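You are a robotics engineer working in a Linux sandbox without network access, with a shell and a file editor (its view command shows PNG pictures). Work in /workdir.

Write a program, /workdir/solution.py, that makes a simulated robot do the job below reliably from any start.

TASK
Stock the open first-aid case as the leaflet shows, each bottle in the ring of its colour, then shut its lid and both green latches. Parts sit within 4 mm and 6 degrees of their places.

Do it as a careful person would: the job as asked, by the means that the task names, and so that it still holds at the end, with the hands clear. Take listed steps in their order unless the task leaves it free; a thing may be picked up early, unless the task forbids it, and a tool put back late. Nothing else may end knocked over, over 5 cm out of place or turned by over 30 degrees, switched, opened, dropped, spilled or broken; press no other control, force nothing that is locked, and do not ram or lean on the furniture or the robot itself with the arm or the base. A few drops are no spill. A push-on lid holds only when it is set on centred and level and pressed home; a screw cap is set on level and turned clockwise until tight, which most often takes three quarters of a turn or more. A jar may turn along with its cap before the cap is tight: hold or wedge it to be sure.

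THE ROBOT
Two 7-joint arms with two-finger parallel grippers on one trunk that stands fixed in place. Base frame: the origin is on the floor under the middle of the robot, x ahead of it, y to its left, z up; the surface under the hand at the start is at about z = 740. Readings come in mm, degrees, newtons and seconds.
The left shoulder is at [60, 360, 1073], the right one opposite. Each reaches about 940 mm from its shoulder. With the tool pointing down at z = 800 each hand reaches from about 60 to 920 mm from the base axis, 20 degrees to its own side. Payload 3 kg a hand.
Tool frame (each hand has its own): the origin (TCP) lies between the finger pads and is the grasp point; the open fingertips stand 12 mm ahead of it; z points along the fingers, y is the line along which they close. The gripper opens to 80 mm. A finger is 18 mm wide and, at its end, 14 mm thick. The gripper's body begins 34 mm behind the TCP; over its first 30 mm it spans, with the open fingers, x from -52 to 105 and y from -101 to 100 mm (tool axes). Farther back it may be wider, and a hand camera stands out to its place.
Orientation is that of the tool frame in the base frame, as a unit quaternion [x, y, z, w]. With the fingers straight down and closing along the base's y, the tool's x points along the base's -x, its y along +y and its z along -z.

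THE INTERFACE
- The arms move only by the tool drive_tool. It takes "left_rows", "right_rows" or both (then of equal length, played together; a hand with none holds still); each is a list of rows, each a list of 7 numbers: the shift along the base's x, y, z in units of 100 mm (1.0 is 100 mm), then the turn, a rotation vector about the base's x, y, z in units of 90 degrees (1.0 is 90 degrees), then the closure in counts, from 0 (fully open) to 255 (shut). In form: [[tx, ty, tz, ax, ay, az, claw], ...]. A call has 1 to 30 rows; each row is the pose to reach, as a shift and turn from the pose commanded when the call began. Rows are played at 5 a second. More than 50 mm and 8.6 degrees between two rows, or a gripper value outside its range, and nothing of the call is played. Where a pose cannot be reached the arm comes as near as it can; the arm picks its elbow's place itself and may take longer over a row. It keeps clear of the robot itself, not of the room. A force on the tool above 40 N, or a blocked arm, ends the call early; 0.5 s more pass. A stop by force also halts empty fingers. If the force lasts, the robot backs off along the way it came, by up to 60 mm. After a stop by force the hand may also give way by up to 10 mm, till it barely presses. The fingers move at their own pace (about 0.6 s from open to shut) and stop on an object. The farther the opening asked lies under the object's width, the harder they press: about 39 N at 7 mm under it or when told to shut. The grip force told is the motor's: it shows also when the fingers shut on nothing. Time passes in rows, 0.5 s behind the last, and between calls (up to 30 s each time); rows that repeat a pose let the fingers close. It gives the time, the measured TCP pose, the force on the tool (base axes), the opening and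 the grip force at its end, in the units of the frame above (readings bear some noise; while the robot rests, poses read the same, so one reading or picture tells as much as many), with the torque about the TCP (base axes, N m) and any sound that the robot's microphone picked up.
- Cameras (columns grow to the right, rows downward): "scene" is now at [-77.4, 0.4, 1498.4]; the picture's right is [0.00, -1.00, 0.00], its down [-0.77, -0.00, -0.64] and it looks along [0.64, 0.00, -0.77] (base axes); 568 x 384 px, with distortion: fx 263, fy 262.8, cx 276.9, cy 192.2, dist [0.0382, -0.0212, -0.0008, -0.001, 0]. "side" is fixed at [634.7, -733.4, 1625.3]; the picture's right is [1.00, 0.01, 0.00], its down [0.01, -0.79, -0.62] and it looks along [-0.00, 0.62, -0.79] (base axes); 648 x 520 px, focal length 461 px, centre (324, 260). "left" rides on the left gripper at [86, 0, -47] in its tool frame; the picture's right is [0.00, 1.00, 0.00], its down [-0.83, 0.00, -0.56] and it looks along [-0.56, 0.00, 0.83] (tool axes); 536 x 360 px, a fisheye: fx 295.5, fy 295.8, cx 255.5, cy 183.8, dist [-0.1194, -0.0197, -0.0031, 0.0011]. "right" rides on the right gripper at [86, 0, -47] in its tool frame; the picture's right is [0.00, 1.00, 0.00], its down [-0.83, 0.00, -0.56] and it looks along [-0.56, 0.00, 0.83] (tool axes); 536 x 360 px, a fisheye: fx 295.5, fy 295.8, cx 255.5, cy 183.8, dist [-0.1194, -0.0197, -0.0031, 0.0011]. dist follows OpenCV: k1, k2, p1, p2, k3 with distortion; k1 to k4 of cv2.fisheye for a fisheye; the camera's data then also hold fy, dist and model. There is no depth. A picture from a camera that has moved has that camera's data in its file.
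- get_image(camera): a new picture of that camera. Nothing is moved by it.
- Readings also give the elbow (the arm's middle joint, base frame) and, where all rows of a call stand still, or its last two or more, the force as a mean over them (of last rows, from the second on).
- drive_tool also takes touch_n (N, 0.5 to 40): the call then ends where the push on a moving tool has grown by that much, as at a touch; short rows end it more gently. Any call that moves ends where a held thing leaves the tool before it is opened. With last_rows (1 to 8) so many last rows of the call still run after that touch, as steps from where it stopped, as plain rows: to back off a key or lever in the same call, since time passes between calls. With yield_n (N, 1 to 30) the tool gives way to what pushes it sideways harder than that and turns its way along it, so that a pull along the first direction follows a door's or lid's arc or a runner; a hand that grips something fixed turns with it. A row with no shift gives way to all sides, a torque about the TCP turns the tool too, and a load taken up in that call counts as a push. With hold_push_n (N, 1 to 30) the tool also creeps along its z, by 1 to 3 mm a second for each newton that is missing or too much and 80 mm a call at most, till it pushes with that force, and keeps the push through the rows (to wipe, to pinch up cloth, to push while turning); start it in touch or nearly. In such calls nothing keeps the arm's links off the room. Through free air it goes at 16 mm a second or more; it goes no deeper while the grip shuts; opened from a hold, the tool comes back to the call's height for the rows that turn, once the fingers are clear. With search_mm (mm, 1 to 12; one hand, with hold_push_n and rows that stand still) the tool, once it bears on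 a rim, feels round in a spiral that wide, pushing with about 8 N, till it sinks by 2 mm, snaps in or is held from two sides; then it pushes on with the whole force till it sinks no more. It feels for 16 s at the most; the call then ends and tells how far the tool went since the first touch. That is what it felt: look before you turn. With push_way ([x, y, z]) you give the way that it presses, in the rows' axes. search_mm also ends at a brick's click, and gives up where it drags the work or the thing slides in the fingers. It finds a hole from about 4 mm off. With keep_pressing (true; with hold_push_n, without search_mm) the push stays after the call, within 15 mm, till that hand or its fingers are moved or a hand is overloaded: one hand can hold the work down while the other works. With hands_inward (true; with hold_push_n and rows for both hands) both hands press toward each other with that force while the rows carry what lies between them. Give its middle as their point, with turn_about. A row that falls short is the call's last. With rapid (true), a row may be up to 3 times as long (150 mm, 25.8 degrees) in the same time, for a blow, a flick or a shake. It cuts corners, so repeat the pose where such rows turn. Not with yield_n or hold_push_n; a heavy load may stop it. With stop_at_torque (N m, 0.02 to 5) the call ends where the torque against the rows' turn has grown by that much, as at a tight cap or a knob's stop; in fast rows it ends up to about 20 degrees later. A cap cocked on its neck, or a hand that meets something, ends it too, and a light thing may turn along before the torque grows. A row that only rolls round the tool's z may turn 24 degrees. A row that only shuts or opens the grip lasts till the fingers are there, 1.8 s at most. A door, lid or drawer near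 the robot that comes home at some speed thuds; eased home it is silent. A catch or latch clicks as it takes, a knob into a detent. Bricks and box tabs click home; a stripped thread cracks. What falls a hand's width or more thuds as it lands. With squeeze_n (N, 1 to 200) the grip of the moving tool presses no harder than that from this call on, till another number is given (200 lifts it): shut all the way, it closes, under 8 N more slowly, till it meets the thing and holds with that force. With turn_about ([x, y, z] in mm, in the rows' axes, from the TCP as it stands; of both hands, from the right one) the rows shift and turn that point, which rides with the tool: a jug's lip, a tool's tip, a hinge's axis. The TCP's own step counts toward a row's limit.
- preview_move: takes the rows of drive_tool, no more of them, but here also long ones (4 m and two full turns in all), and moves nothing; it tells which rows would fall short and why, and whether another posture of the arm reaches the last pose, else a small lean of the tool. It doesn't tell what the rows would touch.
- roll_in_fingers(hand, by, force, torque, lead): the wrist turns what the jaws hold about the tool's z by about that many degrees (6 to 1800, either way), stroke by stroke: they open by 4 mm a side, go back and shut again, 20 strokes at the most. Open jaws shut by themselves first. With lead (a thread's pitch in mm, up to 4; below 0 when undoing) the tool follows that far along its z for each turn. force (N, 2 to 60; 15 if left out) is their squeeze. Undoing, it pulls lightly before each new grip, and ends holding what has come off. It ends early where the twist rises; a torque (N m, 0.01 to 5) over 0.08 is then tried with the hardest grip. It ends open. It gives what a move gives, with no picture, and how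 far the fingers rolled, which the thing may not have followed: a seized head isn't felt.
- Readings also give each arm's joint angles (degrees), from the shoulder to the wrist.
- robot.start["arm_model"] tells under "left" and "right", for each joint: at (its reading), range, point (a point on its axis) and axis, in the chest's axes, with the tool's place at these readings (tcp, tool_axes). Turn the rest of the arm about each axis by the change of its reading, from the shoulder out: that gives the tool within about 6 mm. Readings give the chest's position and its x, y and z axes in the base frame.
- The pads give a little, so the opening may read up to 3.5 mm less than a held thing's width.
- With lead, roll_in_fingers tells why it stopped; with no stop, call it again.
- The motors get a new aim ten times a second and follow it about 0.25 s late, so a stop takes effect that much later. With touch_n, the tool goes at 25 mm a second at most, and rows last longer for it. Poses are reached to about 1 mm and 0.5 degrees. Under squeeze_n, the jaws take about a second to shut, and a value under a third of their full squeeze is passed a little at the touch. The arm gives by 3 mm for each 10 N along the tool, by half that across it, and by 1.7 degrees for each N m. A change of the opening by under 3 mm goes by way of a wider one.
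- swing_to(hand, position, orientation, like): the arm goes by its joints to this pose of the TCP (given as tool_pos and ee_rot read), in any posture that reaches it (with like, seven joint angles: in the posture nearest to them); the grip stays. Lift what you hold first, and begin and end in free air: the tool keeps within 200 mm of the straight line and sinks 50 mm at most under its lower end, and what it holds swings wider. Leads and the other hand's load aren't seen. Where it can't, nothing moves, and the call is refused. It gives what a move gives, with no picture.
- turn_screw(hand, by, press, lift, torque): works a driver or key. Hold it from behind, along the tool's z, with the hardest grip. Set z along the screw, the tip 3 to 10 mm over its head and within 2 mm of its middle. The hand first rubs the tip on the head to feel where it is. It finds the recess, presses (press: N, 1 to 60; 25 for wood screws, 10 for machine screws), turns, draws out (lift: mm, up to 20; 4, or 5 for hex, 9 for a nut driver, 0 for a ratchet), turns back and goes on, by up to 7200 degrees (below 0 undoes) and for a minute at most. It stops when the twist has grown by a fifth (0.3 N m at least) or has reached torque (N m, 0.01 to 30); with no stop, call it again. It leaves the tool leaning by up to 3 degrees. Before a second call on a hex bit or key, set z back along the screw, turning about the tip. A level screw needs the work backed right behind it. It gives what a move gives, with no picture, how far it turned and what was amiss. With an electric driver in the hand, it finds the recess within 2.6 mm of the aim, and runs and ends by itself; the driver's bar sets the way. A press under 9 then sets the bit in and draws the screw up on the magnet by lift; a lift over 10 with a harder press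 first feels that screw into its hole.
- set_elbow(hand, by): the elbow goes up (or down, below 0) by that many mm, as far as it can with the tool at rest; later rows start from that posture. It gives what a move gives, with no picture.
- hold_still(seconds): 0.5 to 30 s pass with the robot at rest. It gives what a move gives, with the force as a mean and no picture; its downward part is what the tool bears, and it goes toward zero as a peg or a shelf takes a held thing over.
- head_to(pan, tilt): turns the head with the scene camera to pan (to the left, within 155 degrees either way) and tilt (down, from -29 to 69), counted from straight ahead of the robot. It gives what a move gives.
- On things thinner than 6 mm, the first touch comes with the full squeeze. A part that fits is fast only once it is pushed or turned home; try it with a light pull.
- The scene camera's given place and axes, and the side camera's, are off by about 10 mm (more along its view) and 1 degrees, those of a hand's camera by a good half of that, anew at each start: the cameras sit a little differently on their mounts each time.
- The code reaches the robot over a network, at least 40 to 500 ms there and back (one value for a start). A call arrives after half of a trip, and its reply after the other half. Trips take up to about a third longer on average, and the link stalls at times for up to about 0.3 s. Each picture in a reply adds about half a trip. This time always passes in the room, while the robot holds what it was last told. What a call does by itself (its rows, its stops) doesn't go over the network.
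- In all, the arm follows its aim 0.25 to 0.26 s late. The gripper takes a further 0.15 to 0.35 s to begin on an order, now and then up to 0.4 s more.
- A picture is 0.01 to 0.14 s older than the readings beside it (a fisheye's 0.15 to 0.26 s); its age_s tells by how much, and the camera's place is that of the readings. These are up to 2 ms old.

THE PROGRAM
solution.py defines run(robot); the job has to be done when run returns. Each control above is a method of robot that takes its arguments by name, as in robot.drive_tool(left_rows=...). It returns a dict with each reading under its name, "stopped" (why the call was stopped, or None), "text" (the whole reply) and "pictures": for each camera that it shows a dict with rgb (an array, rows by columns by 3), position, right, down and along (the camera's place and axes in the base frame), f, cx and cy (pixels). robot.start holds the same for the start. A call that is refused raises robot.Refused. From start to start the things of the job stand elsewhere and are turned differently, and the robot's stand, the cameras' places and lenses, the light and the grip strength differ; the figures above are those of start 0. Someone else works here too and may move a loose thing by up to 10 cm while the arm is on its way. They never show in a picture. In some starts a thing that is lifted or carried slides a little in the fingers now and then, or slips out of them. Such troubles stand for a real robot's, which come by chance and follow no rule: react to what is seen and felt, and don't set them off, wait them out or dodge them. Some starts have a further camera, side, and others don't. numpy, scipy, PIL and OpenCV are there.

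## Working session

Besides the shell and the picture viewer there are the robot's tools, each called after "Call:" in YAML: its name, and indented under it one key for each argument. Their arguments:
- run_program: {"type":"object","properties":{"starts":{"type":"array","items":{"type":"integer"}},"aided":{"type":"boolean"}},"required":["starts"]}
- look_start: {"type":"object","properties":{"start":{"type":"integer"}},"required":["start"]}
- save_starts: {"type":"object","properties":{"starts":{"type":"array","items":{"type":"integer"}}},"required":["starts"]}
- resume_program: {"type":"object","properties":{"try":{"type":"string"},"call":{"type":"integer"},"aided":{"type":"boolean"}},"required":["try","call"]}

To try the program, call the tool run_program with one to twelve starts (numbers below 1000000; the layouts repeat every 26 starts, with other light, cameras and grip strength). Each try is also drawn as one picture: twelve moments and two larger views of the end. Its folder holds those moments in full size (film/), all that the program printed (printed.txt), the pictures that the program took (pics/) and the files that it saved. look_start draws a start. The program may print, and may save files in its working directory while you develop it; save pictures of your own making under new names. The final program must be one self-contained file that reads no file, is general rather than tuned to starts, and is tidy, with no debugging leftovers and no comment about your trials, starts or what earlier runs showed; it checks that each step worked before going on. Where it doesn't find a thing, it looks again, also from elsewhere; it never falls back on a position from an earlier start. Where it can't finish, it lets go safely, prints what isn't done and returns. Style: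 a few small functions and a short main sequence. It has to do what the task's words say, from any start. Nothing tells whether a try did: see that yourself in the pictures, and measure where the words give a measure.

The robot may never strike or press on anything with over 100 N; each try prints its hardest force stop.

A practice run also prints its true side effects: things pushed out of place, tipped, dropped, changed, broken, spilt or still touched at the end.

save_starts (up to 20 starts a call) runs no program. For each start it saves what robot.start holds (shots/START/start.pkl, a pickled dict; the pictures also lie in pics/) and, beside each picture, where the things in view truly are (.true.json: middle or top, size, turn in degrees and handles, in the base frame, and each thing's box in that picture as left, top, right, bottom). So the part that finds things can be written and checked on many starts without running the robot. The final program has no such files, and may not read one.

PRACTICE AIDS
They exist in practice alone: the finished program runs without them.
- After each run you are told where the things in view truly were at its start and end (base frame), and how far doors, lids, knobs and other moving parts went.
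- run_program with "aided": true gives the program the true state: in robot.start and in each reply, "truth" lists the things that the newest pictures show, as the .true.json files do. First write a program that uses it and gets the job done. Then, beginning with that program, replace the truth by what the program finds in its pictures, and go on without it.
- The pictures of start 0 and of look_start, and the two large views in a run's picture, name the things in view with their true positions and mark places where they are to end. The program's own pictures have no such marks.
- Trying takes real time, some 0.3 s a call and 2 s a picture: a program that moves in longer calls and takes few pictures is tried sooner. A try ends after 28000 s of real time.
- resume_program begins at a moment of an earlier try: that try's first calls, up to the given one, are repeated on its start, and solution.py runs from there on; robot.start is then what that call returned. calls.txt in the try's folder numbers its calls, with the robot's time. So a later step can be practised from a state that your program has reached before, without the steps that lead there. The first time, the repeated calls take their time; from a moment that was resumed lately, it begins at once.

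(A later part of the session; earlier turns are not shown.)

Call:
run_program:
  starts: [7]
  aided: true

```text
start 7: the program ran to its end; ended at 68 s after 57 calls; force stops 0; side effects: fa case lid is still touched; picture: runs/014_start7/film.png
truly, at the start (base frame, mm): first-aid case middle [414.0, 41.0, 780.0], turned -179.0 degrees; low divider middle [753.0, 273.0, 767.0], turned -93.0 degrees; tall divider middle [803.0, 271.0, 780.0], turned -93.0 degrees; chest syrup carton middle [581.0, 481.0, 760.0], turned 110.0 degrees; blue wipes pack middle [783.0, 469.0, 754.0], turned 171.0 degrees; spirit bottle middle [450.0, -251.0, 798.0], turned 85.0 degrees; lotion bottle middle [897.0, -449.0, 789.0], turned 143.0 degrees; saline bottle middle [703.0, -501.0, 788.0], turned 82.0 degrees; iodine bottle middle [615.0, -413.0, 784.0], turned 132.0 degrees; bottle carrier middle [851.0, -23.0, 784.0], turned -176.0 degrees; sleeved gauze bandage middle [560.0, -167.0, 754.0], turned -177.0 degrees; sleeved gauze bandage middle [729.0, -267.0, 754.0], turned -156.0 degrees; pink strapping roll middle [768.0, -441.0, 752.0], turned 171.0 degrees; pink strapping roll middle [438.0, -436.0, 752.0], turned 72.0 degrees; blue strapping roll middle [567.0, -345.0, 752.0], turned 172.0 degrees; blue strapping roll middle [938.0, -341.0, 752.0], turned 141.0 degrees
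truly, at the end (base frame, mm): first-aid case middle [373.0, 127.0, 780.0], turned -169.0 degrees; low divider middle [753.0, 273.0, 767.0], turned -93.0 degrees; tall divider middle [803.0, 271.0, 780.0], turned -93.0 degrees; chest syrup carton middle [581.0, 481.0, 760.0], turned 110.0 degrees; blue wipes pack middle [783.0, 469.0, 754.0], turned 171.0 degrees; spirit bottle middle [450.0, -251.0, 798.0], turned 85.0 degrees; lotion bottle middle [897.0, -449.0, 789.0], turned 143.0 degrees; saline bottle middle [703.0, -501.0, 788.0], turned 82.0 degrees; iodine bottle middle [615.0, -413.0, 784.0], turned 132.0 degrees; bottle carrier middle [851.0, -23.0, 784.0], turned -176.0 degrees; sleeved gauze bandage middle [560.0, -167.0, 754.0], turned -177.0 degrees; sleeved gauze bandage middle [729.0, -267.0, 754.0], turned -156.0 degrees; pink strapping roll middle [768.0, -441.0, 752.0], turned 171.0 degrees; pink strapping roll middle [438.0, -436.0, 752.0], turned 72.0 degrees; blue strapping roll middle [567.0, -345.0, 752.0], turned 172.0 degrees; blue strapping roll middle [938.0, -341.0, 752.0], turned 141.0 degrees
zero x [0.1 0.1 0.1 0.1 0.1 0.1] y [0.4 0.4 0.4 0.4 0.4 0.4] sd [0. 0. 0. 0. 0. 0.]
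dz x [1.1 1.2 1.  1.7 1.4 1.9 1.7 1.9] y [-1.  -1.1 -1.3 -1.1 -2.  -1.7 -1.8 -1.6] sd [0.34 0.35 0.31 0.   0.   0.  ]
dz hold x [-0.1 -0.1 -0.3 -0.1  0.  -0.1 -0.1  0. ] y [-0.2 -0.1 -0.1  0.   0.   0.  -0.2 -0.1] sd [0.09 0.08 0.38 0.   0.   0.  ]
dz.2 x [-0.1  0.  -0.1 -0.1 -0.1  0.   0.   0.1] y [ 0.   0.   0.   0.   0.  -0.3 -0.2 -0.2] sd [0.07 0.12 0.66 0.   0.   0.  ]
dx.2 x [-0.3 -0.8 -0.9 -0.  -0.4 -0.2 -0.4 -0.6] y [0.1 0.2 0.2 0.1 0.2 0.3 0.3 0.3] sd [0.28 0.08 0.53 0.   0.   0.  ]
dz touch x [ 0.2  0.5  0.6 -0.3  0.3  0.3  0.3  0.3] y [-0.4  0.  -0.2 -0.1 -0.1  0.1  0.   0.2] sd [0.25 0.17 0.28 0.   0.   0.  ]
updown x [-0.3  0.1 -0.2 -0.7 -0.2 -0.4  0.6 -0.6] y [-0.4  0.8 -0.5 -0.3  0.5  0.3 -0.5 -0.1] sd [0.39 0.47 0.24 0.   0.   0.  ]
[501.3, -299.9, 934.7] [0.0, 1.0, 0.0, 0.0] [1.2, -4.7, 6.6, 146.8, 0.9, 37.8, 7.2] ['stopped', 'text', 'time_s', 'left_tool_pos', 'left_ee_rot', 'left_ft_force', 'left_mean force', 'left_ft_torque', 'left_gripper_width', 'left_finger_force', 'left_joint angles', 'left_elbow', 'right_tool_pos', 'right_ee_rot', 'right_ft_force', 'right_mean force', 'right_ft_torque', 'right_gripper_width', 'right_finger_force', 'right_joint angles', 'right_elbow', 'chest position', 'chest axes', 'head pan, tilt', 'truth', 'pictures']
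[ 0.1 -0.3  0.   0.3  0.  -0.5  0.8] time_s: 67.5
left_to 64.6
```

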